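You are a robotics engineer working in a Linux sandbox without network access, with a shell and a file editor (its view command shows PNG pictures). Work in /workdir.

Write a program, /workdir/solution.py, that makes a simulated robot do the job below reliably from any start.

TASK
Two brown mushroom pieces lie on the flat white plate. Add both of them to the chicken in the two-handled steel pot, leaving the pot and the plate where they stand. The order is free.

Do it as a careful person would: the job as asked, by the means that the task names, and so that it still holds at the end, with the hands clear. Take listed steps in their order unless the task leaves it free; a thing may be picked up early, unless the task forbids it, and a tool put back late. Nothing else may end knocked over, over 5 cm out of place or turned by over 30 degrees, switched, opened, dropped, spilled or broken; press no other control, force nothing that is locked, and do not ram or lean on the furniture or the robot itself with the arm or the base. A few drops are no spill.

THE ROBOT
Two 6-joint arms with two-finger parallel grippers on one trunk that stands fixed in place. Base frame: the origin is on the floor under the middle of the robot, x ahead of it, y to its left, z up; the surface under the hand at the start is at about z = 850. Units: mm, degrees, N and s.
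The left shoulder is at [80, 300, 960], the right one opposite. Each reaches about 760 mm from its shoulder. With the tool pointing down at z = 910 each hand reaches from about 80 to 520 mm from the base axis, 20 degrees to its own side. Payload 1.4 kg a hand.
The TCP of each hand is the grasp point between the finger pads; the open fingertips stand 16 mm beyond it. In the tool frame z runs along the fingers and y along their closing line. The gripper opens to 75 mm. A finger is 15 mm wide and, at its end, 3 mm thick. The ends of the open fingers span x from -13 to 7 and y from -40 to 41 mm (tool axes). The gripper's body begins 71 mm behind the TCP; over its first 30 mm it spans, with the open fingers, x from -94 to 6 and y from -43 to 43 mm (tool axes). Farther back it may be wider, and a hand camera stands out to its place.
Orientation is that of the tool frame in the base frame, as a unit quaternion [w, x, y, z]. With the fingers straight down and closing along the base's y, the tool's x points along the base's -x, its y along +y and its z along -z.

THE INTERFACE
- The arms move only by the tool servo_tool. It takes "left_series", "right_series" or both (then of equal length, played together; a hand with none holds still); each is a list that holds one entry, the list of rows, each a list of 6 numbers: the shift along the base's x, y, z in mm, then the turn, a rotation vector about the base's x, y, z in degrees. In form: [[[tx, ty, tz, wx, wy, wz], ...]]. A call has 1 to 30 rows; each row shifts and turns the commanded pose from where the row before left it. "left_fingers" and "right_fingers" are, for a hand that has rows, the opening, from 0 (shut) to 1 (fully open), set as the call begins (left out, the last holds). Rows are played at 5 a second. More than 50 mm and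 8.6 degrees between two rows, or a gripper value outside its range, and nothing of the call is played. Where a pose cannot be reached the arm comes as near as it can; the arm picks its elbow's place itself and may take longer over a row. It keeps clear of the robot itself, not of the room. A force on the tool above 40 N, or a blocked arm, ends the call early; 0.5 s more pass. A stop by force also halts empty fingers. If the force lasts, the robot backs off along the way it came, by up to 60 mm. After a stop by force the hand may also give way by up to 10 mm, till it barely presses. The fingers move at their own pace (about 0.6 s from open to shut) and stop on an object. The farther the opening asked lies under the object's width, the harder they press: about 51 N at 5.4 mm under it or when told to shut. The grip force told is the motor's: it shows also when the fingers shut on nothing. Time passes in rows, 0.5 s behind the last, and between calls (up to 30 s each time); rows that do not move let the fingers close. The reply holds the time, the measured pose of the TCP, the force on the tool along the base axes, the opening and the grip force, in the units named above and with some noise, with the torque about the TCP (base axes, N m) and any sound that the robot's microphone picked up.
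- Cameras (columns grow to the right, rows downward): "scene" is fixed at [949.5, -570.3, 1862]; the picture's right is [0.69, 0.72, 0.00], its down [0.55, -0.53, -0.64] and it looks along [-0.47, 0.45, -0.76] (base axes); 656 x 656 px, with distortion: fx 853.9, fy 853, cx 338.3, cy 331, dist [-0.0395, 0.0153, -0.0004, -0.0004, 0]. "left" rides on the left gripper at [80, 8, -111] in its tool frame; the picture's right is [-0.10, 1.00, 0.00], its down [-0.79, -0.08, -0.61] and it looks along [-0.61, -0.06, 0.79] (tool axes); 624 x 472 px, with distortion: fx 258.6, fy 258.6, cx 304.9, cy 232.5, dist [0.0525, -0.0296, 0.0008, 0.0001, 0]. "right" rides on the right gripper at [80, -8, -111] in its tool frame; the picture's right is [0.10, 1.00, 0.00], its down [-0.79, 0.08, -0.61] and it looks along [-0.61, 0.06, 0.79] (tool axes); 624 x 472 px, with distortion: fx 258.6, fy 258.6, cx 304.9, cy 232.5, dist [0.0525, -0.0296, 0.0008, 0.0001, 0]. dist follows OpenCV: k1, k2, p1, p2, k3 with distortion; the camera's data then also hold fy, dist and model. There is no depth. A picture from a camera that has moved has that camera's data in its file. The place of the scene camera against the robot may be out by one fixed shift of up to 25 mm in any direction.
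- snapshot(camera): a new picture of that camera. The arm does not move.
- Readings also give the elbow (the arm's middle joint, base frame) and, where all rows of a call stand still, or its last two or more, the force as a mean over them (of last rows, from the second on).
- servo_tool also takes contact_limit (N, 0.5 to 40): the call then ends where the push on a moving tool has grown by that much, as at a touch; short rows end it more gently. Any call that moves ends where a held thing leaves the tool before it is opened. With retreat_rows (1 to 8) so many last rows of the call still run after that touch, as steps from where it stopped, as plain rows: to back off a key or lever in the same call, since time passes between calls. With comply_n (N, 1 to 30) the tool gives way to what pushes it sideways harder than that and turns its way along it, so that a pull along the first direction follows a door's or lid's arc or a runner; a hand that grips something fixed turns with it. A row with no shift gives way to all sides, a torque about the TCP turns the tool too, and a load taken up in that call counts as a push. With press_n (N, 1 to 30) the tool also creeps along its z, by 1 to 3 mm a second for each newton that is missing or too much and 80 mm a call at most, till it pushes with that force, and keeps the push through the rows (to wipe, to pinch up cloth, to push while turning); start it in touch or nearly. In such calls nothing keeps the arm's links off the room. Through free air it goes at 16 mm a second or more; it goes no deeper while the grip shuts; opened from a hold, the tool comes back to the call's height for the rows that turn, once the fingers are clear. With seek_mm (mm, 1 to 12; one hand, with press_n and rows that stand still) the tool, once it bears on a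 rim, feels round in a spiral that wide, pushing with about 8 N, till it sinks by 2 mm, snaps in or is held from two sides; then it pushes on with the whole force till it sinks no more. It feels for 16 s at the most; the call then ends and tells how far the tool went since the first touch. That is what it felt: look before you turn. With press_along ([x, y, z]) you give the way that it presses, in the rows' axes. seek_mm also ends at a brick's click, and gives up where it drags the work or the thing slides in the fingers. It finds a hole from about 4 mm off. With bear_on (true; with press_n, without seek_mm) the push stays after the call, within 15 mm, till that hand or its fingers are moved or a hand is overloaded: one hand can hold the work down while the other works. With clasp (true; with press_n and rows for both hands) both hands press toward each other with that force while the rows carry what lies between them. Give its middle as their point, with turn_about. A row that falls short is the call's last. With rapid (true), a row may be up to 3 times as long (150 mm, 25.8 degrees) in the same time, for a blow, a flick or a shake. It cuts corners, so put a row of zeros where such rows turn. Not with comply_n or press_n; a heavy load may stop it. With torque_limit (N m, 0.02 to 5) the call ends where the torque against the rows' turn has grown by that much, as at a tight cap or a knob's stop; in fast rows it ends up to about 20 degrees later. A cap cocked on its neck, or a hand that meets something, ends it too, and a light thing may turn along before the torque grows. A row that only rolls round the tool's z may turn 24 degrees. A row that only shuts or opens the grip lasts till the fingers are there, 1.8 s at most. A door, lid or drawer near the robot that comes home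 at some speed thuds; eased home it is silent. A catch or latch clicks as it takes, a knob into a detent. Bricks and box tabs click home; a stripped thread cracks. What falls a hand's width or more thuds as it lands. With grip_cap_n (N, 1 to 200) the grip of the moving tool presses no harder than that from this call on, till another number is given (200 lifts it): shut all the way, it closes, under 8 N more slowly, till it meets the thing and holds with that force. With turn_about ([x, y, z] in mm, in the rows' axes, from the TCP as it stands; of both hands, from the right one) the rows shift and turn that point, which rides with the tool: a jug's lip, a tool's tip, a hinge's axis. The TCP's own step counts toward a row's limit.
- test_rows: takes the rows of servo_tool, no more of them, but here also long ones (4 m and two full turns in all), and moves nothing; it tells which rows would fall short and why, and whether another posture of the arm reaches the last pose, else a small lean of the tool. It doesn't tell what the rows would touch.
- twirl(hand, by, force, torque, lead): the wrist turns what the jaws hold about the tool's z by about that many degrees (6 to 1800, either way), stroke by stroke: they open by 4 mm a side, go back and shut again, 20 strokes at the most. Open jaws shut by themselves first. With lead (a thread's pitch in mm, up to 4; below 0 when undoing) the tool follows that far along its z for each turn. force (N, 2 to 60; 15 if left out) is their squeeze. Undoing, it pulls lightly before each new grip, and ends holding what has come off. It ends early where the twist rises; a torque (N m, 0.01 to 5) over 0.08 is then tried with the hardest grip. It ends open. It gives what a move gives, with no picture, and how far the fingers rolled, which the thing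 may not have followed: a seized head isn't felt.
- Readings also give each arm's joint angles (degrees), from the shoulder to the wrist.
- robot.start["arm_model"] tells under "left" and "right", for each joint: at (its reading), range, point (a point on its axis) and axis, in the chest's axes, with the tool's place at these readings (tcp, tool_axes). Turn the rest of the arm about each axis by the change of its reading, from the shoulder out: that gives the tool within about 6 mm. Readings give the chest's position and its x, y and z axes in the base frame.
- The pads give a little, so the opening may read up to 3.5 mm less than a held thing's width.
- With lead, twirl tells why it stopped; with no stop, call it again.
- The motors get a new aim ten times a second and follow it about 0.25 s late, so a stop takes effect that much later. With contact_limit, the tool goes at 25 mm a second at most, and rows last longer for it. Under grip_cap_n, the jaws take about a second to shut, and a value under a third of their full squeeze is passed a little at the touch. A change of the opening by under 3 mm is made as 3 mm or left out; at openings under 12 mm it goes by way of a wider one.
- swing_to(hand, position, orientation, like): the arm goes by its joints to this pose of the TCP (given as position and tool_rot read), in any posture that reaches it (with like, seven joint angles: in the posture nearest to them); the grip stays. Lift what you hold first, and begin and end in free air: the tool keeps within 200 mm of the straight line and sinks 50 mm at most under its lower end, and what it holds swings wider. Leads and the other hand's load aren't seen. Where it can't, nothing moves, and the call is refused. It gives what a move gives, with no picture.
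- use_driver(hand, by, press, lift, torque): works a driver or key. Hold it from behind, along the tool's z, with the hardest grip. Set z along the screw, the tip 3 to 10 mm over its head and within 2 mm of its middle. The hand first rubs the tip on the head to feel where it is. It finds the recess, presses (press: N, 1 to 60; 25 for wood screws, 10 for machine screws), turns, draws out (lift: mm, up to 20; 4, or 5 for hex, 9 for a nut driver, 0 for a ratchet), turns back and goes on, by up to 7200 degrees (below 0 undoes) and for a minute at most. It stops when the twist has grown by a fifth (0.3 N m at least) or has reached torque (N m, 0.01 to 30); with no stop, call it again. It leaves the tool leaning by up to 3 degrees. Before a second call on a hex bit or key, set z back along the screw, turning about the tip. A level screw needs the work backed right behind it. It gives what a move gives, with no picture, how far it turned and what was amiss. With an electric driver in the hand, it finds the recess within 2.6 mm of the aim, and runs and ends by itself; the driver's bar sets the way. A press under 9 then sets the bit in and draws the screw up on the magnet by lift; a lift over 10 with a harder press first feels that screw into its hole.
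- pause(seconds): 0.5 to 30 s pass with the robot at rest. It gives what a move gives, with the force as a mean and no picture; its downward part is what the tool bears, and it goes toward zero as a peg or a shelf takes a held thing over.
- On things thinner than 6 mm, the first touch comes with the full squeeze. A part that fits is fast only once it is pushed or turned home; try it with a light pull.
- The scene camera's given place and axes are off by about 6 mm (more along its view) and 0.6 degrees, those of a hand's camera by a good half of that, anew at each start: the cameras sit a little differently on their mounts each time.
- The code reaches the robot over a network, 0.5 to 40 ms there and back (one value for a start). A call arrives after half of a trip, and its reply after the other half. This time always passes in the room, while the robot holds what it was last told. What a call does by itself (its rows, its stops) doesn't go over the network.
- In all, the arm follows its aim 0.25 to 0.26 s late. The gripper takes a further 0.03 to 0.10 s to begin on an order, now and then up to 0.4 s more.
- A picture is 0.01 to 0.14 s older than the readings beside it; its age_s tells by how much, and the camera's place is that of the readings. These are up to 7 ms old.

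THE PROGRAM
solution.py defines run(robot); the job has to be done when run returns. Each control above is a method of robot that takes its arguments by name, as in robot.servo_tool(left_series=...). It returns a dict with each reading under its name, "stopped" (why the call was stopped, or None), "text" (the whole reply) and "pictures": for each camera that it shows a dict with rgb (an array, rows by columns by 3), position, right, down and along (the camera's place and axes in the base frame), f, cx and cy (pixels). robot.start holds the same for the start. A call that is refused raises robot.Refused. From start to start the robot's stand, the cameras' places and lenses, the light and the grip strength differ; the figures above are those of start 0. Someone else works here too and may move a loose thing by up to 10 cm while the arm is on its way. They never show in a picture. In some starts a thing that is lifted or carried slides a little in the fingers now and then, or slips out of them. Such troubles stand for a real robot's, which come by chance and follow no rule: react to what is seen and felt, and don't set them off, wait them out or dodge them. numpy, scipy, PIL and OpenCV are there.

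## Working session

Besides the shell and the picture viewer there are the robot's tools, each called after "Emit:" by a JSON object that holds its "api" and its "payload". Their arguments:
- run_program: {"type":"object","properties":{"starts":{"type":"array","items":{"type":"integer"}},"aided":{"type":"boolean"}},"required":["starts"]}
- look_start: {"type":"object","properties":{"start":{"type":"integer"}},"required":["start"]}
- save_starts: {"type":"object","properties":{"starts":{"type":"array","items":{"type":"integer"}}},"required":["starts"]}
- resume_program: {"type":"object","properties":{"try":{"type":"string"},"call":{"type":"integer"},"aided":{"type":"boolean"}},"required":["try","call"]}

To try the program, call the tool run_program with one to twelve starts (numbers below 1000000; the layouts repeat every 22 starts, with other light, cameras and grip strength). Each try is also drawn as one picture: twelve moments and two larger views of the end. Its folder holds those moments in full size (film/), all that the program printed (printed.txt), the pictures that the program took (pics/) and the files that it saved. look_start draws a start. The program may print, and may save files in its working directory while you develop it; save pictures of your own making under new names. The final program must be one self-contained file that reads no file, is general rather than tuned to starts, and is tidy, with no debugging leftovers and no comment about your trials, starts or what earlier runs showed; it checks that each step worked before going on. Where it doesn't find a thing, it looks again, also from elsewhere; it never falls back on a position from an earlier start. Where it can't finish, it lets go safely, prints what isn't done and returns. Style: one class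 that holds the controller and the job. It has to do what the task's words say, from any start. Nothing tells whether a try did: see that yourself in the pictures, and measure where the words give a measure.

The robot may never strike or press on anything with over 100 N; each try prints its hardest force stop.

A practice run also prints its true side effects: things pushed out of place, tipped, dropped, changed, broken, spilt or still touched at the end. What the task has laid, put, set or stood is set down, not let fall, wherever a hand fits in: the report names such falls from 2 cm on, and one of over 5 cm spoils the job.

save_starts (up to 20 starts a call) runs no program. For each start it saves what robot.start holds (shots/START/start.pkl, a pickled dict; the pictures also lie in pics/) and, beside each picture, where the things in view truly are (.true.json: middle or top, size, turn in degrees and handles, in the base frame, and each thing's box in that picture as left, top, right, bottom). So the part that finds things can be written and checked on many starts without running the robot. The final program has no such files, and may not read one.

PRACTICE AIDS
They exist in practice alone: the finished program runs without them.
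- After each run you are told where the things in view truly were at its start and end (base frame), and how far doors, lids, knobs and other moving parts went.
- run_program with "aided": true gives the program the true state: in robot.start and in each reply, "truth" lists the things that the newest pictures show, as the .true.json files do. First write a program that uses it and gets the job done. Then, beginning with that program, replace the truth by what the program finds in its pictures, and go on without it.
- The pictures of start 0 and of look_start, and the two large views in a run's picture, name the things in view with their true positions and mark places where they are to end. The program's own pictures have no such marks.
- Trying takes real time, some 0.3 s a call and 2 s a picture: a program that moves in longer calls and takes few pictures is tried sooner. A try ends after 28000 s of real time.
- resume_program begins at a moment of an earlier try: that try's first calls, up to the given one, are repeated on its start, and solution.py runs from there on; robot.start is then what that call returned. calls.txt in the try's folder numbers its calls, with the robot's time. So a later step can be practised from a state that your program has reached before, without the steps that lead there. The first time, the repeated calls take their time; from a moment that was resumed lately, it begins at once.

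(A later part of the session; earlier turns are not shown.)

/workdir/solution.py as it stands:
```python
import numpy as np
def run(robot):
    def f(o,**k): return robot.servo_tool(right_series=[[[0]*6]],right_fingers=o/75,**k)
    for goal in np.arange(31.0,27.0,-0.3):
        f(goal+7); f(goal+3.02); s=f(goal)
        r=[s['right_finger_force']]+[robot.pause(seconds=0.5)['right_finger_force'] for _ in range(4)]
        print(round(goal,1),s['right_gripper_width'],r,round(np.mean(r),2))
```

```bash
cd /workdir && cat dev/build.sh && wc -l dev/job.py && sed -n 1,330p dev/job.py
```

```text
#!/bin/bash
# usage: build.sh final|log|pics
cd /workdir
case $1 in
final) cp dev/job.py solution.py;;
log) cat dev/job.py > solution.py; sed 's/__DBG__/False/' dev/hook.py >> solution.py;;
pics) cat dev/job.py > solution.py; sed 's/__DBG__/True/' dev/hook.py >> solution.py;;
esac
python3 -c "import solution" && wc -l solution.py
877 dev/job.py
"""Adds the two mushroom pieces on the plate to the chicken in the steel pot."""
from itertools import chain
from types import SimpleNamespace

import cv2
import numpy as np
from scipy import ndimage
from scipy.linalg import block_diag
from scipy.optimize import least_squares
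from scipy.spatial.transform import Rotation

UP = np.array([0.0, 0.0, 1.0])


def unit(v):
    return v / np.linalg.norm(v, axis=-1, keepdims=True)


def level_gap(a, b):
    return np.linalg.norm((a - b)[..., :2], axis=-1)


def matrix(rotvec):
    return cv2.Rodrigues(np.asarray(rotvec, float))[0]


def rotvec(turn):
    return Rotation.from_matrix(turn).as_rotvec()


def heading(yaw):
    return np.array([np.cos(np.radians(yaw)), np.sin(np.radians(yaw)), 0.0])


def attitude(yaw, tilt, roll=0.0):
    """Tool axes: fingers down, swung forward by tilt towards yaw, rolled about themselves."""
    return Rotation.from_euler("ZYZ", [yaw, -tilt, roll], degrees=True).as_matrix() @ np.diag([-1.0, 1, -1])


def disc(radius):
    y, x = np.mgrid[-radius:radius + 1, -radius:radius + 1]
    return (x * x + y * y <= radius * radius + 1).astype(np.uint8)


class MushroomJob:
    """Poses are those of the right hand's fingertips, in mm in the base frame; a turn holds the tool's axes."""

    PIECES = 2
    ATTEMPTS = 12
    COUNTER = 850.0
    LYING = COUNTER + 13                    # height of the middle of a piece that lies about
    RIM = COUNTER + 100                     # first guess at the height of the pot's rim
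    FULL_OPENING = 75.0
    TOUCH_N, HOLD_N = 0.5, 2.0              # grip forces: a piece is felt, a piece is held; it dents at 7 N
    NOTCH = 2.5                             # asking for this change of the opening gives the smallest step, 3 mm
    TIP = np.array([6.5, 0.0, 15.0])        # the fingers' lowest corner, from the TCP in tool axes
    PAD = 17.0                              # level width of a leaning finger's end
    YAWS, SHIFTS = np.arange(-180, 180, 5), np.arange(-24, 25)
    JOINTS = [0, 1, 3, 4, 5, 6]
    JOINT_PLAY = 1, 3, 3, 3, 1.2, 4.5       # degrees by which a joint may differ from its reading
    CELL = 2.0                              # mm a cell of the heap's height map
    APPROACH = 140, 75, 30                  # places to look from, back along the fingers from the grasp
    SURVEY = ((110, 0, 27, 25), (80, -15, 29, 50), (70, -15, 29, 75),  # behind and beside the pot, tilt, roll
              (100, 10, 29, 0), (80, 15, 29, -40), (110, 30, 29, -10))

    def __init__(self, robot):
        self.robot = robot
        self.state = robot.start
        self.sift = cv2.SIFT_create(1200, contrastThreshold=0.02)
        self.views, self.pairs, self.surveys = [], [], []
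        self.untouched_since = 0
        self.joint_errors, self.other_error = np.zeros(6), np.zeros(6)
        self.pot = self.plate = self.held = None
        self.stirred = True
        self.added = 0
        self.load_arm()
        self.calibrate_camera()

    # ---- the job

    def run(self):
        self.make_room()
        trouble = None
        for _ in range(self.ATTEMPTS):
            try:
                if self.finished():
                    trouble = None
                    break
            except (RuntimeError, self.robot.Refused) as setback:
                trouble = setback
                print(f"Setback: {setback}")
                self.back_off()
        if self.held:
            self.put_back()
        self.clear_hand()
        if trouble or self.added < self.PIECES:
            print(f"Not done: {min(self.added, self.PIECES)} of {self.PIECES} pieces seen to be in the pot; "
                  f"{trouble or 'no other piece was found outside it'}.")
        else:
            print("Both mushroom pieces are in the pot.")

    def finished(self):
        """Adds the next piece to the pot, or tells that none is left outside."""
        if self.stirred:
            self.survey_pot()
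        if not self.held:
            pieces = self.find_pieces()
            if not pieces:
                return True
            self.pick(pieces)
        self.set_down()
        return False

    def make_room(self):
        self.state = self.robot.servo_tool(left_series=[[[-10, 10, 20, 0, 0, 0]] * 6 + [[-5, 15, 0, 0, 0, 0]] * 4])
        self.back_off()

    def places(self, hints):
        """Where to look: at the hints, then all round the shoulder."""
        yield from hints
        for yaw in (20, 50, -10, 75):
            yield self.pivots[0] + 520 * heading(yaw)

    def look_at(self, place):
        yaw = self.bearing(place)
        tip = self.pivots[0] + np.clip(level_gap(place, self.pivots[0]) - 80, 250, 520) * heading(yaw)
        self.travel(np.r_[tip[:2], self.safe_height() + 25], attitude(yaw, 27))
        return self.look()

    def find_pot(self):
        """The middle of the pot's rim, roughly."""
        if self.pot and self.pot_in_place(self.look()):
            return self.pot.centre
        rim = self.find_rim(self.look_from_outside())
        for place in self.places([rim.centre] if rim else []):
            if rim := self.find_rim(self.look_at(place - 70 * heading(self.bearing(place)))):
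                return rim.centre
        raise RuntimeError("the pot is nowhere to be seen")

    def survey_pot(self):
        """Measures the rim and the heap of food, and counts a piece as added where the heap has grown."""
        if not self.held:
            self.set_fingers(4)
        centre, views = self.find_pot(), []
        yaw = self.bearing(centre)
        for back, side, tilt, roll in self.SURVEY:
            tip = centre - back * heading(yaw) + side * heading(yaw + 90) + 95 * UP
            self.travel(tip, attitude(yaw, tilt, roll))
            views.append(self.look())
        pot = self.fit_pot(views)
        before, self.pot, self.stirred = self.pot, pot, False
        if before and not self.held and self.growth(before, pot) > 5.0:
            self.added += 1

    def find_pieces(self):
        """The pieces outside the pot, the nearest first; looks further afield while one is missing."""
        self.set_fingers(self.FULL_OPENING)
        hints = [seen.point for view in self.views[self.untouched_since:] for seen in self.loose(view)][-1:]
        if self.plate is not None:
            hints += [self.plate, (self.plate + self.pot.centre) / 2]
        for place in hints:
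            if found := self.loose(self.look_at(place)):
                return self.take_note(found)
        hints = [seen.point for seen in self.loose(self.look_from_outside())]
        for place in self.places(hints) if self.added < self.PIECES else hints:
            if found := self.loose(self.look_at(place)):
                return self.take_note(found)
        return []

    def take_note(self, sightings):
        pieces = sorted(map(self.locate, sightings), key=lambda piece: level_gap(piece.centre, self.pivots[0]))
        if self.plate is None:
            self.plate = np.mean([piece.centre for piece in pieces], 0)
        return pieces

    def pick(self, pieces):
        """Closes in on a piece from picture to picture; after the first, the grasp is chosen anew."""
        piece, turn = self.plan_grasp(pieces, pieces)
        others = [other for other in pieces if other is not piece]
        for back in self.APPROACH:
            grip = self.grip(piece, turn)
            self.set_fingers(grip.breadth + 22)
            self.travel(grip.tip - back * turn[:, 2], turn)
            piece = self.follow(piece, self.look())
            if back == self.APPROACH[0]:
                piece, turn = self.plan_grasp([piece], others, turn)
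        self.untouched_since = len(self.views)
        underside = self.straddle(piece, turn)
        self.pinch(self.grip(piece, turn).breadth)
        tip, turn = self.pose()
        self.held = SimpleNamespace(tip=tip, turn=turn, overhang=max(0.0, tip[2] - underside))
        self.move(tip + 50 * UP, turn, pace=12.0)

    def straddle(self, piece, turn):
        """Lowers the open fingers round a piece and gives the height of its underside.

        Where they meet the plate early, the piece lies higher, and so nearer along the line of sight.
        """
        for _ in range(3):
            early = self.lower(self.grip(piece, turn).tip, turn)
            if early < 4.5:
                return self.pose()[0][2] if early else piece.centre[2] - 5
            piece.centre = self.on_level(piece.seen.view, piece.seen.ray, piece.centre[2] + early)
            self.move(self.grip(piece, turn).tip - self.APPROACH[-1] * turn[:, 2], turn, pace=12.0)
        raise RuntimeError("the fingers do not get down beside the piece")

    def pinch(self, breadth):
        """Closes by the smallest steps; near the piece, 4.5 mm back before two steps make a gain of only 1.5 mm."""
        force = 0.0
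        for _ in range(30):
            if force > self.TOUCH_N or self.opening() < breadth + 7:
                self.set_fingers(self.opening() + 4.5)
                self.set_fingers(self.opening() - self.NOTCH)
            self.set_fingers(self.opening() - self.NOTCH)
            force = self.grip_force()
            if force > self.HOLD_N:
                return
            if self.opening() < 10:
                break
        raise RuntimeError("the fingers close on nothing")

    def set_down(self):
        spot, turn = self.plan_set_down()
        self.travel(np.r_[(self.pot.centre + spot)[:2], self.safe_height()], turn)
        self.stirred = True
        if not self.pot_in_place(self.look()):
            raise RuntimeError("the pot is no longer where it was")
        self.move(self.pot.centre + spot + 28 * UP, turn, pace=15.0)
        self.look()
        self.lower(self.pot.centre + spot, turn)
        self.let_go()

    def let_go(self):
        for _ in range(3):
            self.set_fingers(self.opening() + 4)
        if self.grip_force() > self.TOUCH_N:
            raise RuntimeError("the piece has stayed between the fingers")
        self.held = None
        self.rise()

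    def put_back(self):
        try:
            self.travel(self.held.tip + 25 * UP, self.held.turn)
            self.lower(self.held.tip, self.held.turn)
            self.let_go()
        except (RuntimeError, self.robot.Refused) as setback:
            print(f"The piece could not be put back: {setback}")

    def back_off(self):
        try:
            self.rise()
        except (RuntimeError, self.robot.Refused) as setback:
            print(f"The hand could not rise freely: {setback}")

    def clear_hand(self):
        yaw = self.bearing(self.pose()[0])
        try:
            self.travel(self.pivots[0] + 330 * heading(yaw) + 70 * UP, attitude(yaw, 15))
            self.set_fingers(self.FULL_OPENING)
        except (RuntimeError, self.robot.Refused) as setback:
            print(f"The hand could not draw back: {setback}")

    # ---- planning

    def rate_grips(self, footprint):
        """By the hand's heading and its shift along that: how far a piece could slither as the pads close on it."""
        ahead, across = (footprint @ np.array([heading(yaw + extra) for yaw in self.YAWS]).T for extra in (0, 90))
        between = np.abs(ahead[..., None] - self.SHIFTS) < self.PAD / 2
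        left, right = (np.where(between, side * across[..., None], -99).max(0) for side in (1, -1))
        edges = "wrap", "nearest"
        width = ndimage.gaussian_filter(np.maximum(left + right, 0), 0.8, mode=edges)
        turn, slide = np.mgrid[-5:6, -6:7]
        least = ndimage.grey_erosion(width, structure=-0.2 * np.hypot(1.8 * turn, 2 * slide), mode="wrap")
        risk = ndimage.gaussian_filter(width - least + np.maximum(10 - width, 0), (1.2, 2.5), mode=edges)
        return SimpleNamespace(risk=risk + 0.04 * np.abs(self.SHIFTS), middle=(left - right) / 2)

    def grip(self, piece, turn):
        """Where the fingertips go to take a piece with this turn, the breadth that they must clear, and the risk."""
        across = turn[:, 1]
        ahead = np.cross(across, UP)
        row = np.argmax([heading(yaw) @ ahead for yaw in self.YAWS])
        column = piece.grips.risk[row].argmin()
        middle = piece.grips.middle[row, column]
        return SimpleNamespace(tip=piece.centre + (self.SHIFTS[column] - 5.0) * ahead + middle * across - 2.5 * UP,
                               breadth=2 * np.abs(piece.footprint @ across - middle).max(),
                               risk=piece.grips.risk[row, column])

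    def hand_points(self, tip, turn, opening):
        """Points on the outside of the fingers, the gripper's body and the camera."""
        half = opening / 2
        sides = ((0, half + 3, -6), (-12, half + 3, -6), (0, half + 13, -35), (-30, half + 13, -35), (0, half + 28, -75),
                 (-55, half + 28, -75), (0, 45, -90), (-50, 45, -90), (-100, 45, -90), (-100, 0, -90), (0, 0, -90))
        points = [(x, side * y, z) for x, y, z in sides for side in (-1, 1)]
        points += [self.mount + 15 * side * axis for axis in np.eye(3) for side in (-1, 1)]
        points += [self.mount * (share, share, 1) for share in (0.25, 0.5, 0.75)]
        return tip + np.array(points) @ turn.T

    def crowding(self, points):
        """A cost for hand points near the pot's wall or where its handles may be; endless if they would touch."""
        out, above = level_gap(points, self.pot.centre) - self.pot.radius - 3, points[..., 2] - self.pot.centre[2]
        wall = np.hypot(out, np.maximum(above, 0)).min()
        handles = np.hypot(np.maximum(np.abs(out - 28) - 28, 0), np.maximum(np.abs(above + 3) - 6, 0)).min()
        return np.inf if wall < 10 else max(0, 22 - wall) + max(0, 12 - handles)

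    def best_turn(self, tip, cost):
        """The cheapest turn with which the arm reaches a point, and its cost; endless if there is none."""
        bearing = self.bearing(tip)
        options = sorted((cost(attitude(yaw, tilt), yaw - bearing, tilt), yaw, tilt)
                         for yaw in self.YAWS if abs(yaw - bearing) < 72 for tilt in range(14, 47, 4))
        turns = ((attitude(yaw, tilt), price) for price, yaw, tilt in options if price < np.inf)
        return next((option for option in turns if self.reaches(tip, option[0])), (None, np.inf))

    def plan_grasp(self, pieces, neighbours, present=None):
        """The piece and the turn that give the safest grip, with room for the hand all the way down."""
        plans = []
        for piece in pieces:
            def cost(turn, swerve, tilt):
                grip = self.grip(piece, turn)
                hand = self.hand_points(grip.tip, turn, grip.breadth + 22)
                way = hand - np.arange(0, self.APPROACH[0], 15)[:, None, None] * turn[:, 2]
                jostle = sum(max(0, 8 - np.linalg.norm(hand[:, None] - other.centre - other.footprint, axis=2).min())
                             for other in neighbours if other is not piece)
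                change = 0 if present is None else np.linalg.norm(rotvec(turn @ present.T))
                return 5 * grip.risk + 0.1 * abs(tilt - 30) + 0.02 * abs(swerve) + self.crowding(way) + jostle + change

            plans.append((piece, *self.best_turn(piece.centre, cost)))
        piece, turn, _ = min(plans, key=lambda plan: plan[2])
        if turn is None:
            raise RuntimeError("the piece lies where the hand cannot take it")
        return piece, turn
```

```bash
cd /workdir && sed -n 330,900p dev/job.py
```

```text
        return piece, turn

    def plan_set_down(self):
        """A spot, from the rim's middle, where a piece can hardly tumble and the hand has room, and the turn for it."""
        heap = self.map_heap(self.pot)
        y, x = np.mgrid[-10:11, -10:11] * self.CELL
        touch = ndimage.grey_dilation(heap.heights, structure=-(x * x + y * y) / 100, footprint=disc(10))
        rest = ndimage.grey_erosion(ndimage.grey_dilation(heap.heights, footprint=disc(3)), footprint=disc(11))
        out, beyond = np.linalg.norm(heap.cells, axis=-1), heap.cells @ heading(self.bearing(self.pot.centre))[:2]
        costs = ndimage.gaussian_filter(touch - rest + 10.0 * heap.unseen, 1.5) + 0.05 * out + 0.2 * np.maximum(beyond, 0)
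        costs[out > self.pot.radius - 45] = np.inf
        held_tilt = np.degrees(np.arccos(-self.held.turn[2, 2]))
        plans = []
        while len(plans) < 5 and costs.min() < np.inf:
            cell = np.unravel_index(costs.argmin(), costs.shape)
            spot = np.r_[heap.cells[cell], touch[cell] + self.held.overhang + 3]

            def cost(turn, swerve, tilt):
                hand = self.hand_points(self.pot.centre + spot, turn, self.opening() + 12)
                return 0.2 * abs(tilt - held_tilt) + 0.1 * abs(swerve) + self.crowding(hand)

            turn, price = self.best_turn(self.pot.centre + spot, cost)
            if turn is not None:
                plans.append((costs[cell] + price, spot - 2.5 * np.cross(turn[:, 1], UP), turn))
            costs[level_gap(heap.cells, spot[:2]) < 10] = np.inf
        if not plans:
            raise RuntimeError("the hand reaches no place in the pot")
        return min(plans, key=lambda plan: plan[0])[1:]

    # ---- arm model

    def load_arm(self):
        model, chest = self.state["arm_model"]["right"], np.array(self.state["chest position"])
        self.zero = np.radians(model["at"])[self.JOINTS]
        self.limits = np.radians(model["range"])[self.JOINTS] + np.radians([4.0, -4.0])
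        self.limits[2, 0] += np.radians(14.0)
        self.pivots = np.array(model["point"])[self.JOINTS] + chest
        self.hinges = unit(np.array(model["axis"])[self.JOINTS])
        self.zero_turn = Rotation.from_matrix(np.transpose(model["tool_axes"])).as_matrix()
        self.zero_tip = model["tcp"] + chest + self.zero_turn @ self.TIP
        by_joint = self.forward(self.zero)[2][:3]
        self.joint_spread = np.linalg.inv(np.diag(np.radians(self.JOINT_PLAY) ** -2) + by_joint.T @ by_joint / 4.0 ** 2)

    def forward(self, joints):
        turn, shift, pivots, hinges = np.eye(3), np.zeros(3), [], []
        for pivot, hinge, angle in zip(self.pivots, self.hinges, joints - self.zero):
            pivots.append(turn @ pivot + shift)
            hinges.append(turn @ hinge)
            turn = turn @ matrix(hinge * angle)
            shift = pivots[-1] - turn @ pivot
        tip = turn @ self.zero_tip + shift
        jacobian = np.vstack([np.cross(hinges, tip - np.array(pivots)).T, np.transpose(hinges)])
        return tip, turn @ self.zero_turn, jacobian

    def solve(self, tip, turn, joints):
        """Joint angles nearest to a pose as read, and how far they miss it."""
        weight = np.array([1, 1, 1, 60, 60, 60.0])

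        def miss(joints):
            here, axes, _ = self.forward(joints)
            return weight * np.r_[here - tip, rotvec(axes @ turn.T)]

        fit = least_squares(miss, np.clip(joints, *(self.limits + [1e-3, -1e-3]).T),
                            lambda joints: weight[:, None] * self.forward(joints)[2],
                            self.limits.T, ftol=1e-4, xtol=1e-5, max_nfev=40)
        return fit.x, np.linalg.norm(fit.fun)

    def reaches(self, tip, turn):
        return self.solve(*self.as_read(tip, turn), self.zero)[1] < 0.3

    def bearing(self, point):
        return np.degrees(np.arctan2(*(point - self.pivots[0])[1::-1]))

    # ---- motion

    def read_pose(self):
        turn = Rotation.from_quat(np.roll(self.state["right_tool_rot"], -1)).as_matrix()
        return self.state["right_position"] + turn @ self.TIP, turn

    def joints(self):
        return np.radians(self.state["right_joint angles"])[self.JOINTS]

    def error(self):
        """The shift and the turn by which the hand, in its present posture, lies off its readings."""
        return self.forward(self.joints())[2] @ self.joint_errors + self.other_error

    def pose(self):
        (tip, turn), error = self.read_pose(), self.error()
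        return tip + error[:3], matrix(error[3:]) @ turn

    def as_read(self, tip, turn):
        error = self.error()
        return tip - error[:3], matrix(-error[3:]) @ turn

    def opening(self):
        return self.state["right_gripper_width"]

    def set_fingers(self, opening):
        self.state = self.robot.servo_tool(right_series=[[[0] * 6]], right_fingers=min(1.0, opening / self.FULL_OPENING))

    def grip_force(self):
        """The squeeze; a mean of three readings where one leaves doubt."""
        readings = [self.state["right_finger_force"]]
        while len(readings) < 3 and 0.2 < readings[0] < self.HOLD_N + 0.8:
            self.state = self.robot.pause(seconds=0.5)
            readings.append(self.state["right_finger_force"])
        return np.mean(readings)

    def still_held(self):
        """Feels for the piece, and follows it up by one step where the grip has gone slack."""
        if self.grip_force() > self.TOUCH_N:
            return True
        self.set_fingers(self.opening() - self.NOTCH)
        return self.grip_force() > self.TOUCH_N

    def play(self, rows):
        self.state = self.robot.servo_tool(right_series=[np.asarray(rows, float).tolist()])
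        stopped = self.state["stopped"]
        if self.held and not self.still_held():
            self.held = None
            self.stirred |= level_gap(self.pose()[0], self.pot.centre) < self.pot.radius + 40
            raise RuntimeError("the piece has slipped out of the fingers")
        if stopped:
            raise RuntimeError(f"the arm was stopped: {stopped}")

    def move(self, tip, turn, pace=30.0):
        """Takes the fingertips along a straight line; where the wrist runs out, the turn yields."""
        start, start_turn = self.read_pose()
        goal, goal_turn = self.as_read(tip, turn)
        swing = rotvec(goal_turn @ start_turn.T)
        count = int(max(np.linalg.norm(goal - start) / pace, np.degrees(np.linalg.norm(swing)) / 5)) + 1
        shares = np.convolve(np.ones(count), [0.3, 0.4, 0.3]).cumsum() / count
        rows, joints, last, last_turn = [], self.joints(), start, start_turn
        for share in shares:
            here, axes = start + share * (goal - start), matrix(share * swing) @ start_turn
            joints, miss = self.solve(here, axes, joints)
            if miss > 0.3:
                wanted, (here, axes, _) = here, self.forward(joints)
                if np.linalg.norm(here - wanted) > 20:
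                    raise RuntimeError("the arm does not reach that far")
            row = np.r_[here - last - (axes - last_turn) @ self.TIP, np.degrees(rotvec(axes @ last_turn.T))]
            parts = int(max(np.linalg.norm(row[:3]) / 45, np.linalg.norm(row[3:]) / 8)) + 1
            rows += [row / parts] * parts
            last, last_turn = here, axes
        rows.append(np.zeros(6))
        for first in range(0, len(rows), 30):
            self.play(rows[first:first + 30])

    def lower(self, tip, turn):
        """Goes down by stages, as the joints lag. If the hand bears, takes the push back and tells how early it was."""
        lag = np.zeros(3)
        for share in (0.7, 1, 1, 1, 1):
            start = self.pose()[0]
            goal = start + share * (tip - start)
            self.move(goal, turn, pace=5.0)
            here, turn = self.pose()
            if np.linalg.norm(here - goal) > 20:
                raise RuntimeError("the hand does not get to its place")
            down = here[2] - tip[2] < 2.0
            if down and level_gap(here, tip) < 5.0:
                break
            if not down and start[2] - here[2] < 0.3 * (start[2] - goal[2]):
                self.move(here + lag + here - goal, turn, pace=5.0)
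                return here[2] - tip[2]
            lag = here - goal
        return 0.0

    def safe_height(self):
        return max(self.COUNTER + 135, self.pot.centre[2] + 38 if self.pot else 0)

    def rise(self):
        tip, turn = self.pose()
        if tip[2] < self.safe_height() - 10:
            self.move(np.r_[tip[:2], self.safe_height() + 15], turn, pace=20.0)

    def travel(self, tip, turn):
        """Goes to a pose, over the height of the pot's rim unless the way is short."""
        here, axes = self.pose()
        if level_gap(tip, here) > 70 or np.linalg.norm(rotvec(turn @ axes.T)) > 0.4:
            self.rise()
            if tip[2] < self.safe_height() - 10:
                self.move(np.r_[tip[:2], self.safe_height()], turn)
        self.move(tip, turn)

    # ---- pictures

    def view(self, picture):
        colour = cv2.GaussianBlur(picture["rgb"].astype(np.float32), (0, 0), 0.7)
        level = colour.sum(2)
        colour /= np.median(colour[(level > np.percentile(level, 60)) & (colour.max(2) < 253)], 0)
        red, green, blue = colour.transpose(2, 0, 1)
        warmth = (red - blue) / (red + blue + 0.1)
        brown = ((warmth > 0.11) & (green - blue > 0.15 * (red - blue))).astype(np.uint8)
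        brown = ndimage.binary_fill_holes(cv2.morphologyEx(brown, cv2.MORPH_CLOSE, disc(1)))
        return SimpleNamespace(
            grey=colour.mean(2), warmth=warmth, blobs=ndimage.label(brown)[0],
            lens=np.array([[picture["f"], 0, picture["cx"]], [0, picture["fy"], picture["cy"]], [0, 0, 1.0]]),
            dist=np.array(picture["dist"], float), place=np.array(picture["position"], float),
            axes=Rotation.from_matrix(np.transpose([picture[k] for k in ("right", "down", "along")])).as_matrix())

    @staticmethod
    def project(view, points):
        x, y, z = np.moveaxis((points - view.place) @ view.axes, -1, 0)
        x, y = x / np.maximum(z, 1.0), y / np.maximum(z, 1.0)
        r2 = np.minimum(x * x + y * y, 2.6)
        k1, k2, p1, p2, k3 = view.dist
        gain = 1 + r2 * (k1 + r2 * (k2 + r2 * k3)) + 2 * (p1 * y + p2 * x)
        return np.stack([x * gain + p2 * r2, y * gain + p1 * r2], -1) * np.diag(view.lens)[:2] + view.lens[:2, 2]

    @staticmethod
    def sight_lines(view, pixels):
        """Unit rays through pixels, in the camera's axes."""
        flat = cv2.undistortPoints(np.reshape(pixels, (-1, 1, 2)).astype(float), view.lens, view.dist)[:, 0]
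        return unit(np.c_[flat, np.ones(len(flat))])

    @staticmethod
    def on_level(view, rays, height):
        rays = rays @ view.axes.T
        return view.place + rays * ((height - view.place[2]) / np.minimum(rays[..., 2:], -1e-3))

    def calibrate_camera(self):
        """Finds the camera's place on the hand from where the two open fingertips show."""
        view = self.view(self.state["pictures"]["right"])
        tip, turn = self.read_pose()
        self.mount, self.mount_axes = turn.T @ (view.place - tip), turn.T @ view.axes
        self.nominal_mount = self.mount
        span, rays = self.opening() + 3.4, []
        for side in (-0.5, 0.5):
            x, y = self.project(view, tip + side * span * turn[:, 1]).astype(int) - 22
            patch = cv2.resize(view.grey[y:y + 50, x:x + 44], None, fx=4, fy=4, interpolation=cv2.INTER_CUBIC)
            parts = ndimage.label(patch < (np.percentile(patch, 3) + np.median(patch[:40])) / 2)[0]
            rows, columns = np.nonzero(parts == 1 + np.bincount(parts.ravel())[1:].argmax())
            end = np.array([columns[rows < rows.min() + 6].mean() + 0.5, rows.min()]) / 4 - 0.5
            ray = self.mount_axes @ self.sight_lines(view, end + (x, y))[0]
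            rays.append(ray / np.linalg.norm(ray[::2]))
        mount = -np.mean(rays, 0) * span / (rays[1][1] - rays[0][1])
        if np.linalg.norm(mount - self.mount) < 16:
            self.mount = mount

    def look_from_outside(self):
        view = self.view(self.robot.snapshot(camera="scene")["pictures"]["scene"])
        view.pieces = self.sightings(view)
        return view

    def look(self):
        """Takes a hand picture and, by its overlap with earlier ones, finds where the hand truly is."""
        picture = self.robot.snapshot(camera="right")["pictures"]["right"]
        view = self.view(picture)
        view.number, view.read_turn = len(self.views), view.axes @ self.mount_axes.T
        view.read_tip = view.place - view.read_turn @ self.nominal_mount
        view.error, view.by_joint = self.error(), self.forward(self.joints())[2]
        self.place_view(view)
        view.hand = self.hand_mask(view)
        points, marks = self.sift.detectAndCompute(cv2.cvtColor(picture["rgb"], cv2.COLOR_RGB2GRAY), 1 - view.hand)
        view.rays = self.sight_lines(view, [p.pt for p in points])
        view.marks = np.sqrt(marks / marks.sum(1, keepdims=True))
        apart = [np.linalg.norm(v.place - view.place) for v in self.views]
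        unlike = [d + 150 * np.linalg.norm(v.axes[:, 2] - view.axes[:, 2]) for d, v in zip(apart, self.views)]
        for i in [i for i in np.argsort(unlike) if apart[i] > 15][:5]:
            self.pairs.append((i, view.number, *self.match(self.views[i], view)))
        self.views.append(view)
        self.adjust()
        view.pieces = self.sightings(view)
        return view

    def place_view(self, view):
        view.tip, view.turn = view.read_tip + view.error[:3], matrix(view.error[3:]) @ view.read_turn
        view.place, view.axes = view.tip + view.turn @ self.mount, view.turn @ self.mount_axes

    def hand_mask(self, view):
        half = self.opening() / 2
        beyond = 22 if self.held else 3
        outline = [(x, side * y, z) for side in (-1, 1) for x, y, z in
                   ((0, half + 3 + beyond / 3, beyond), (0, half + 28, -62), (0, 55, -85), (0, 55, -150))]
        corners = self.project(view, view.tip + np.array(outline) @ view.turn.T)
        mask = np.zeros(view.grey.shape, np.uint8)
        return cv2.fillConvexPoly(mask, cv2.convexHull(corners.astype(np.int32)), 1)

    @staticmethod
    def match(a, b):
        """Rays to the features that two pictures share, where they roughly meet."""
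        ray_a, ray_b, base = a.rays @ a.axes.T, b.rays @ b.axes.T, b.place - a.place
        meet = (np.abs(unit(np.cross(base, ray_a)) @ ray_b.T) < 0.06) & \
               (ray_a @ ray_b.T > np.cos(0.06 + np.linalg.norm(base) / 130))
        likeness = np.where(meet, a.marks @ b.marks.T, 0)
        second, best = np.partition(likeness, -2, axis=1)[:, -2:].T
        partner = likeness.argmax(1)
        good = (likeness.argmax(0)[partner] == np.arange(len(partner))) & (best > 0.9) & (1 - best < 0.5 * (1 - second))
        return a.rays[good], b.rays[partner[good]]

    def error_prior(self):
        """How the pictures' pose errors hang together: by the joints, by like postures, and a little not at all."""
< truncated lines 293-299 >
...ron(np.eye(count), np.diag(np.repeat([0.9, 0.0025], 3) ** 2))
        return np.linalg.inv(spread), by_joint

    def feature_terms(self, tolerance):
        """For each pair of pictures: the unknowns it bears on, by how much its rays miss, the slopes and the weights."""
        for i, j, ray_a, ray_b in self.pairs:
            a, b = self.views[i], self.views[j]
            ray_a, ray_b, length = ray_a @ a.axes.T, ray_b @ b.axes.T, np.linalg.norm(b.place - a.place)
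            base = (b.place - a.place) / length
            side_a, side_b, plane = np.cross(base, ray_a), np.cross(base, ray_b), np.cross(ray_a, ray_b)
            scale = np.sqrt((side_a ** 2 + side_b ** 2).sum(1) + 1e-3)
            gap = plane @ base
            by_shift = (plane - gap[:, None] * base) / length
            slopes = np.c_[-by_shift, np.cross(side_b, ray_a) - np.cross(a.place - a.tip, by_shift),
                           by_shift, np.cross(ray_b, side_a) + np.cross(b.place - b.tip, by_shift)]
            weights = (1 + (gap / scale / tolerance) ** 2) ** -2 / (scale * max(tolerance, 0.003)) ** 2
            yield np.r_[6 * i:6 * i + 6, 6 * j:6 * j + 6], gap, slopes, weights

    def rim_terms(self, tolerance):
        """The same for each picture of the pot's rim, which is a level circle."""
        for number, pot in enumerate(self.surveys):
            for rim in pot.rims:
                points, gap = self.rim_gaps(pot, rim)
                outward, rays = unit(points - pot.centre), points - rim.view.place
                by_shift = outward - np.outer((outward * rays).sum(1) / rays[:, 2], UP)
                slopes = np.c_[by_shift, np.cross(points - rim.view.tip, by_shift), -by_shift, -np.ones(len(gap))]
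                weights = 1 / (1 + (gap / (1 + 200 * tolerance)) ** 2) / 4.5 ** 2
                i, k = 6 * rim.view.number, 6 * len(self.views) + 4 * number
                yield np.r_[i:i + 6, k:k + 4], gap, slopes, weights

    def adjust(self):
        """Fits the pose error of each hand picture, and the rim of each survey, to all that the pictures share."""
        prior, by_joint = self.error_prior()
        errors, extra = np.concatenate([view.error for view in self.views]), 4 * len(self.surveys)
        for tolerance in np.r_[np.geomspace(0.02, 0.002, 7), 0.002, 0.002]:
            normal, pull = block_diag(prior, 1e-3 * np.eye(extra)), np.r_[prior @ errors, np.zeros(extra)]
            for index, gap, slopes, weights in chain(self.feature_terms(tolerance), self.rim_terms(tolerance)):
                normal[np.ix_(index, index)] += slopes.T * weights @ slopes
                pull[index] += slopes.T * weights @ gap
            steps, rim_steps = np.split(np.linalg.solve(normal, -pull), [len(errors)])
            errors = errors + steps
            for view, error in zip(self.views, errors.reshape(-1, 6)):
                view.error = error
                self.place_view(view)
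            for pot, step in zip(self.surveys, rim_steps.reshape(-1, 4)):
                pot.centre, pot.radius = pot.centre + step[:3], pot.radius + step[3]
        self.joint_errors = self.joint_spread @ by_joint.T @ prior @ errors
        self.other_error = errors[-6:] - by_joint[-6:] @ self.joint_errors

    # ---- the pot

    def find_rim(self, view):
        """The edge of the largest brown patch of a pot's size, where a bright rim bounds it; its place is rough."""
        sizes = np.bincount(view.blobs.ravel())[1:]
        for label in 1 + np.argsort(-sizes)[:3]:
            patch = view.blobs == label
            edge = max(cv2.findContours(patch.astype(np.uint8), cv2.RETR_EXTERNAL, cv2.CHAIN_APPROX_NONE)[0], key=len)[:, 0]
            hull = cv2.convexHull(edge)
            outer = np.array([cv2.pointPolygonTest(hull, (int(x), int(y)), True) < 2 for x, y in edge])
            bright = cv2.dilate(view.grey, disc(3))[edge[:, 1], edge[:, 0]] > 0.55
            inside = (edge > 1).all(1) & (edge < np.array(patch.shape[::-1]) - 2).all(1)
            edge = edge[outer & bright & inside][::2]
            if len(edge) < 30 or np.median(view.warmth[patch]) < 0.18:
                continue
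            rays = self.sight_lines(view, edge)
            centre, radius = cv2.minEnclosingCircle(self.on_level(view, rays, self.RIM)[:, :2].astype(np.float32))
            rim = SimpleNamespace(view=view, rays=rays, centre=np.r_[centre, self.RIM], radius=radius)
            if 60 < radius < 160 and level_gap(rim.centre, self.pivots[0]) < 800:
                return rim
        return None

    def rim_gaps(self, pot, rim):
        """Where the rays to a picture's rim meet the level of the pot's, and how far outside it they do."""
        points = self.on_level(rim.view, rim.rays, pot.centre[2])
        return points, level_gap(points, pot.centre) - pot.radius

    def fit_pot(self, views):
        """The pot as these pictures show it; from now on its rim helps to place them."""
        rims = [rim for rim in map(self.find_rim, views) if rim]
        if len(rims) < 3:
            raise RuntimeError("the pot's rim does not show well")
        pot = SimpleNamespace(views=views, rims=rims, centre=np.median([rim.centre for rim in rims], 0),
                              radius=np.median([rim.radius for rim in rims]))
        self.surveys.append(pot)
        self.adjust()
        if max(np.median(np.abs(self.rim_gaps(pot, rim)[1])) for rim in rims) > 3.0:
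            self.surveys.pop()
            raise RuntimeError("the pictures of the pot's rim disagree")
        return pot

    def pot_in_place(self, view):
        rim = self.find_rim(view)
        return rim is not None and np.median(np.abs(self.rim_gaps(self.pot, rim)[1])) < 10.0

    def heap_points(self, pot, view):
        """Points on the food, by sweeping a level plane and comparing the picture with others."""
        centre, radius = pot.centre, pot.radius
        others = sorted(pot.views, key=lambda other: np.linalg.norm(other.place - view.place))[1:3]
        rim = self.project(view, centre + (radius - 3) * np.array([heading(yaw) for yaw in range(0, 360, 10)]))
        mask = cv2.fillPoly(np.zeros_like(view.hand), [rim.astype(np.int32)], 1) > view.hand
        if not mask.any():
            return np.zeros((0, 3))
        box = ndimage.find_objects(mask.astype(np.uint8))[0]
        y, x = np.mgrid[box]
        rays = self.sight_lines(view, np.stack([x, y], -1)).reshape(*x.shape, 3)
        heights = np.arange(self.COUNTER, centre[2] + 6, 1.5)

        def contrast(image):
            image = np.sqrt(np.clip(image, 0, 0.8))
            return image - cv2.GaussianBlur(image, (0, 0), 3.0)

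        def window(image):
            return cv2.GaussianBlur(image, (0, 0), 2.2)

        own, scores = contrast(view.grey[box]), []
        for height in heights:
            points = self.on_level(view, rays, height)
            score = 0
            for other in others:
                seen = contrast(cv2.remap(other.grey, self.project(other, points).astype(np.float32), None, cv2.INTER_LINEAR))
                score += window(own * seen) / np.sqrt((window(own * own) + 2e-5) * (window(seen * seen) + 2e-5))
            scores.append(np.where(level_gap(points, centre) < radius, score / len(others), 0))
        scores = ndimage.gaussian_filter1d(np.array(scores), 0.7, axis=0)
        height = heights[scores.argmax(0)]
        sure = mask[box] & (scores.max(0) > 0.6) & (np.abs(height - ndimage.median_filter(height, 5)) < 4)
        return self.on_level(view, rays[sure], height[sure][:, None])

    def map_heap(self, pot):
        """The heights of the food on a grid, all measured from the middle of the rim."""
        half = int(pot.radius / self.CELL) + 1
        cells = self.CELL * np.moveaxis(np.mgrid[-half:half + 1, -half:half + 1], 0, -1)
        maps = np.full((len(pot.views), *cells.shape[:2]), np.nan)
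        for heights, view in zip(maps, pot.views):
            points = self.heap_points(pot, view) - pot.centre
            np.fmax.at(heights, tuple(np.round(points[:, :2].T / self.CELL).astype(int) + half), points[:, 2])
        unseen = np.isfinite(maps).sum(0) < 2
        if unseen.mean() > 0.7:
            self.stirred = True
            raise RuntimeError("the food in the pot does not show well")
        nearest = ndimage.distance_transform_edt(unseen, return_distances=False, return_indices=True)
        heights = np.nanmedian(np.where(unseen, 0, maps), 0)[tuple(nearest)]
        return SimpleNamespace(cells=cells, heights=ndimage.median_filter(heights, 3), unseen=unseen)

    def growth(self, before, after):
        """By how much the heap has risen between two surveys, over a patch of a piece's size."""
        old, new = self.map_heap(before), self.map_heap(after)
        cells = np.moveaxis(new.cells, -1, 0) / self.CELL + len(old.cells) // 2
        rise = new.heights - ndimage.map_coordinates(old.heights, cells, order=1, mode="nearest")
        inner = np.linalg.norm(new.cells, axis=-1) < after.radius - 30
        return ndimage.median_filter(rise, footprint=disc(4))[inner].max() - np.median(rise[inner])

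    # ---- the pieces

    @staticmethod
    def patches(mask):
        closed = cv2.morphologyEx(mask.astype(np.uint8), cv2.MORPH_CLOSE, disc(2))
        return ndimage.label(ndimage.binary_fill_holes(closed))[0]

    def sightings(self, view):
        """Dark brown patches of a piece's size, alone on something light; sharpening adds their glossy parts."""
        ground = cv2.medianBlur((200 * np.minimum(view.grey, 1.0)).astype(np.uint8), 15)
        ground = cv2.morphologyEx(ground, cv2.MORPH_CLOSE, np.ones((91, 91), np.uint8)) / 200
        shade = view.grey * (1 - 3 * np.maximum(view.warmth, 0))
        dark = shade < 0.4 * ground
        cores = self.patches(dark)
        wholes = self.patches(dark | (2 * shade - cv2.GaussianBlur(shade, (0, 0), 5.0) < 0.42 * ground))
        found = []
        for label, box in enumerate(ndimage.find_objects(cores), 1):
            if not all(6 < side.start < side.stop < size - 6 for side, size in zip(box, cores.shape)):
                continue
            core = cores == label
            if not 20 < core.sum() < 12000 or np.percentile(view.warmth[core], 70) < 0.04:
                continue
            whole = wholes == wholes[core].max()
            alone = (cores[whole & ~core] > 0).sum() < 0.2 * core.sum() and whole.sum() < 2.5 * core.sum()
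            patch = (whole if alone else core).astype(np.uint8)
            seen, ring = self.sighting(view, patch), cv2.dilate(patch, disc(6)) > cv2.dilate(patch, disc(2))
            if (8 < seen.width < 50 and 11 < seen.length < 85 and level_gap(seen.point, self.pivots[0]) < 800
                    and np.median(view.grey[ring]) > 0.45 and np.median(view.warmth[ring]) < 0.08):
                found.append(seen)
        return found

    def sighting(self, view, patch):
        rays = self.sight_lines(view, np.argwhere(patch)[:, ::-1])
        ray = unit(np.average(rays, 0, rays[:, 2] ** 3))
        point = self.on_level(view, ray, self.LYING)
        spread = np.abs(np.linalg.eigvalsh(np.cov(rays.T, aweights=rays[:, 2] ** 3))[1:])
        width, length = 4 * np.sqrt(spread) * np.linalg.norm(point - view.place)
        return SimpleNamespace(view=view, patch=patch, ray=ray, point=point, width=width, length=length)

    def loose(self, view):
        """The plainly brown sightings that are not of the pot, and not far from where the plate is known to be."""
        def outside(seen):
            way = np.linspace(self.on_level(view, seen.ray, self.pot.centre[2]), seen.point, 20)
            return level_gap(way, self.pot.centre).min() > self.pot.radius

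        return [seen for seen in view.pieces if np.percentile(view.warmth[seen.patch > 0], 70) > 0.08 and outside(seen)
                and (self.plate is None or level_gap(seen.point, self.plate) < 330)]

    def follow(self, piece, view):
        """The same piece, measured anew in the latest picture, without a neighbour that overlaps it there."""
        bulk = np.vstack([piece.footprint - 6 * UP, piece.footprint + 6 * UP])
        for slack in (0, 3, -3, 6, -6, 10, -10, 14, -14):
            corners = self.project(view, bulk + self.on_level(piece.seen.view, piece.seen.ray, piece.centre[2] + slack))
            expected = cv2.fillConvexPoly(np.zeros_like(view.hand), cv2.convexHull(corners.astype(np.int32)), 1)
            for seen in view.pieces:
                if (seen.patch & expected).sum() > 0.6 * min(expected.sum(), seen.patch.sum()):
                    if seen.patch.sum() > 1.15 * expected.sum():
                        seen = self.sighting(view, seen.patch & cv2.dilate(expected, disc(4)))
                        view.pieces = [seen]
                    return self.locate(seen)
        self.untouched_since = view.number
        raise RuntimeError("the piece is no longer where it was")

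    def locate(self, sighting):
        """A piece's middle and shape, from one sighting and those earlier ones that agree with it."""
        def cone(seen, centre):
            ray = seen.view.axes @ seen.ray
            return (np.eye(3) - np.outer(ray, ray)) / (0.5 + 0.005 * np.linalg.norm(centre - seen.view.place)) ** 2

        weight = np.outer(UP, UP) / 6.0 ** 2 + cone(sighting, sighting.point)
        centre, used = sighting.point, [sighting]
        for view in reversed(self.views[self.untouched_since:-1]):
            options = []
            for seen in view.pieces:
                own = cone(seen, centre)
                merged = np.linalg.solve(weight + own, weight @ centre + own @ view.place)
                strain = (merged - centre) @ weight @ (merged - centre) + (merged - view.place) @ own @ (merged - view.place)
                options.append((strain, merged, weight + own, seen))
            if options and min(option[0] for option in options) < 7:
                _, centre, weight, seen = min(options, key=lambda option: option[0])
                used.append(seen)
        footprint = self.footprint(used[:4], centre)
        if len(footprint) < 40:
            raise RuntimeError("the pictures of the piece disagree")
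        return SimpleNamespace(centre=centre, seen=sighting, footprint=footprint, grips=self.rate_grips(footprint))

    def footprint(self, sightings, centre):
        """Level points, from a piece's middle, over and under which all its outlines leave room for it."""
        cells = np.mgrid[-40:41, -40:41, 0:1].reshape(3, -1).T.astype(float)
        for seen in sightings:
            middle = seen.view.place + seen.view.axes @ seen.ray * np.linalg.norm(centre - seen.view.place)
            for height in (-2.5, 2.5):
                pixels = self.project(seen.view, middle + cells + height * UP)
                cells = cells[ndimage.map_coordinates(seen.patch.astype(float), pixels.T[::-1], order=1) > 0.3]
        return cells


def run(robot):
    MushroomJob(robot).run()
```

```bash
cd /workdir && cat solution.py | head -60; ls runs | tail -20; sed -n 40,70p runs/024_start42/calls.txt; cat dev/hook.py
```

```text
import numpy as np
def run(robot):
    def f(o,**k): return robot.servo_tool(right_series=[[[0]*6]],right_fingers=o/75,**k)
    for goal in np.arange(31.0,27.0,-0.3):
        f(goal+7); f(goal+3.02); s=f(goal)
        r=[s['right_finger_force']]+[robot.pause(seconds=0.5)['right_finger_force'] for _ in range(4)]
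        print(round(goal,1),s['right_gripper_width'],r,round(np.mean(r),2))
023_start23
023_start27
023_start31
023_start32
023_start33
023_start34
023_start35
023_start36
024_start31
024_start33
024_start37
024_start38
024_start39
024_start40
024_start41
024_start42
025_start42
026_start42
027_start42
028_start42
40 54.8 s servo_tool
41 56.1 s servo_tool
42 56.8 s servo_tool
43 57.7 s servo_tool
44 58.5 s servo_tool
45 59.7 s servo_tool
46 60.5 s servo_tool
47 61.2 s servo_tool
48 62.4 s servo_tool
49 63.5 s pause
50 64.5 s pause
51 65.2 s servo_tool
52 66.0 s servo_tool
53 67.4 s servo_tool
54 68.3 s servo_tool
55 69.5 s servo_tool
56 70.8 s servo_tool
57 71.7 s servo_tool
58 73.0 s servo_tool
59 74.2 s servo_tool
60 75.2 s pause
61 76.3 s pause
62 77.2 s servo_tool
63 78.5 s servo_tool
64 79.2 s servo_tool
65 81.5 s servo_tool
66 83.6 s servo_tool
67 87.9 s servo_tool
68 88.0 s snapshot
69 90.4 s servo_tool
70 90.5 s snapshot


# ---- development logging
import pickle as _pk, time as _tm
np.set_printoptions(precision=1, suppress=True, linewidth=220)
_L = []
def _log(*a): _L.append(' '.join(str(x) for x in a))
def _ang(turn):
    z = turn[:, 2]; return np.array([np.degrees(np.arctan2(-turn[1, 0], -turn[0, 0])), np.degrees(np.arccos(-z[2])), np.degrees(np.arcsin(turn[2, 1]))])
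def _wrap(name, after=None, before=None):
    f = getattr(MushroomJob, name)
    def g(self, *a, **k):
        if before: before(self, *a, **k)
        r = f(self, *a, **k)
        if after: after(self, r, *a, **k)
        return r
    setattr(MushroomJob, name, g)
def _mv(s, r, tip, turn, **k):
    p, t = s.pose(); _log(f"  t{s.state['time']:.1f} move", tip, _ang(turn), 'miss', p - tip, np.degrees(rotvec(t @ turn.T)), 'F', np.array(s.state['right_force']), 'w', s.state['right_gripper_width'], s.state['right_finger_force'])
def _fg(s, r, o): _log(f"  t{s.state['time']:.1f} fingers", round(float(o), 1), '->', s.state['right_gripper_width'], s.state['right_finger_force'], 'tip', s.pose()[0])
_wrap('move', _mv); _wrap('set_fingers', _fg)
def _st(s, r, piece, turn): s._g = s.grip(piece, turn); s._p = piece
_wrap('straddle', _st)
_wrap('pinch', lambda s, r, b: _log('PINCH', 'breadth', round(b, 1), 'risk', round(s._g.risk, 1), 'w', s.opening(), 'f', s.state['right_finger_force'], 'off', s.pose()[0] - s._g.tip))
_wrap('look', lambda s, r: _log('  look', len(s.views) - 1, 'err', s.error()[:3], np.degrees(s.error()[3:]), np.degrees(s.joint_errors), [p.point[:2] for p in r.pieces]))
_wrap('locate', lambda s, r, sg: _log('  locate', r.centre, len(r.footprint), round(sg.width), round(sg.length)))
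_wrap('growth', lambda s, r, b, a: _log('GROWTH', round(r, 1)))
_wrap('map_heap', lambda s, r, v: (_log('POT', v.centre, round(v.radius, 1), 'unseen', r.unseen.mean().round(2)), _H.append((r.heights, r.unseen, v.centre))))
_wrap('plan_grasp', lambda s, r, *a: _log('GRASP', r[0].centre, _ang(r[1]), 'area', len(r[0].footprint), 'risk', round(s.grip(*r).risk, 1), s.grip(*r).tip - r[0].centre))
_wrap('plan_set_down', lambda s, r: _log('SPOT', r[0] + s.pot.centre, r[0], _ang(r[1]), 'overhang', round(s.held.overhang, 1), 'w', s.state['right_gripper_width']))
_H = []
_wrap('lower', lambda s, r, tip, turn: _log('LOWERED', 'held' if s.held else 'open', s.pose()[0] - tip, np.array(s.state['right_force']), s.opening(), s.state['right_finger_force'], 'early', round(r, 1)))
_DBG = __DBG__
if _DBG:
    _wrap('let_go', before=lambda s: s.robot.snapshot(camera='right'))
    def _pre(s, *a):
        v = s.view(s.robot.snapshot(camera='right')['pictures']['right'])
        v.read_turn = v.axes @ s.mount_axes.T; v.read_tip = v.place - v.read_turn @ s.nominal_mount; v.error = s.error(); s.place_view(v)
        ah = np.cross(v.turn[:, 1], UP); ss = s.sightings(v)
        if ss:
            q = min(ss, key=lambda q: level_gap(q.point, v.tip)); ray = v.axes @ q.ray
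            rel = lambda p: np.array([(p - v.tip) @ ah, (p - v.tip) @ v.turn[:, 1], p[2] - v.tip[2]])
            _log('PRE est', rel(s._p.centre), 'seen at est height', rel(s.on_level(v, q.ray, s._p.centre[2])), 'at tip+6', rel(s.on_level(v, q.ray, v.tip[2] + 6)), round(q.width), round(q.length))
        else: _log('PRE none')
    _wrap('pinch', before=_pre, after=lambda s, r, *a, **k: s.robot.snapshot(camera='right'))
def run(robot):
    _L.clear(); _H.clear()
    sv = robot.servo_tool
    job = MushroomJob(robot)
    _pl = job.play
    def play(rows, **o):
        try: _pl(rows, **o)
        except Exception as e:
            _log('STOP', repr(e), '|', job.state.get('stopped')); raise
    job.play = play
    try:
        job.run()
    finally:
        open('log.txt', 'w').write('\n'.join(_L))
        _pk.dump(_H, open('heaps.pkl', 'wb'))
```

```bash
cd /workdir && for d in runs/025* runs/026* runs/027* runs/028* runs/029*; do [ -d $d ] && echo == $d && cat $d/printed.txt | head -60 && ls $d; done
```

```text
== runs/025_start42
66.0 31.2 1.0
calls.txt
film
film.png
pics
printed.txt
solution.py
== runs/026_start42
67.4 28.4 0.2
calls.txt
film
film.png
pics
printed.txt
solution.py
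== runs/027_start42
82.5 23.4 3.7
calls.txt
film
film.png
pics
printed.txt
solution.py
== runs/028_start42
31.0 31.2 [0.3, 0.2, 0.3, 0.1, 0.7] 0.32
30.7 30.4 [0.8, 1.3, 1.1, 1.2, 0.9] 1.06
30.4 30.4 [0.0, 0.0, 0.0, 0.1, 0.2] 0.06
30.1 30.4 [0.1, 0.0, 0.2, 0.0, 0.0] 0.06
29.8 29.4 [0.1, 0.0, 0.1, 0.0, 0.0] 0.04
29.5 29.4 [0.1, 0.1, 0.2, 0.1, 0.0] 0.1
29.2 29.4 [0.0, 0.0, 0.0, 0.1, 0.0] 0.02
28.9 28.4 [0.1, 0.2, 0.0, 0.1, 0.1] 0.1
28.6 28.4 [0.1, 0.0, 0.1, 0.1, 0.0] 0.06
28.3 28.4 [0.0, 0.1, 0.1, 0.1, 0.0] 0.06
28.0 28.4 [0.0, 0.0, 0.1, 0.1, 0.0] 0.04
27.7 27.4 [0.0, 0.1, 0.2, 0.0, 0.1] 0.08
27.4 27.4 [0.0, 0.1, 0.1, 0.2, 0.1] 0.1
27.1 27.4 [0.2, 0.2, 0.1, 0.0, 0.1] 0.12
calls.txt
film
film.png
printed.txt
solution.py
```

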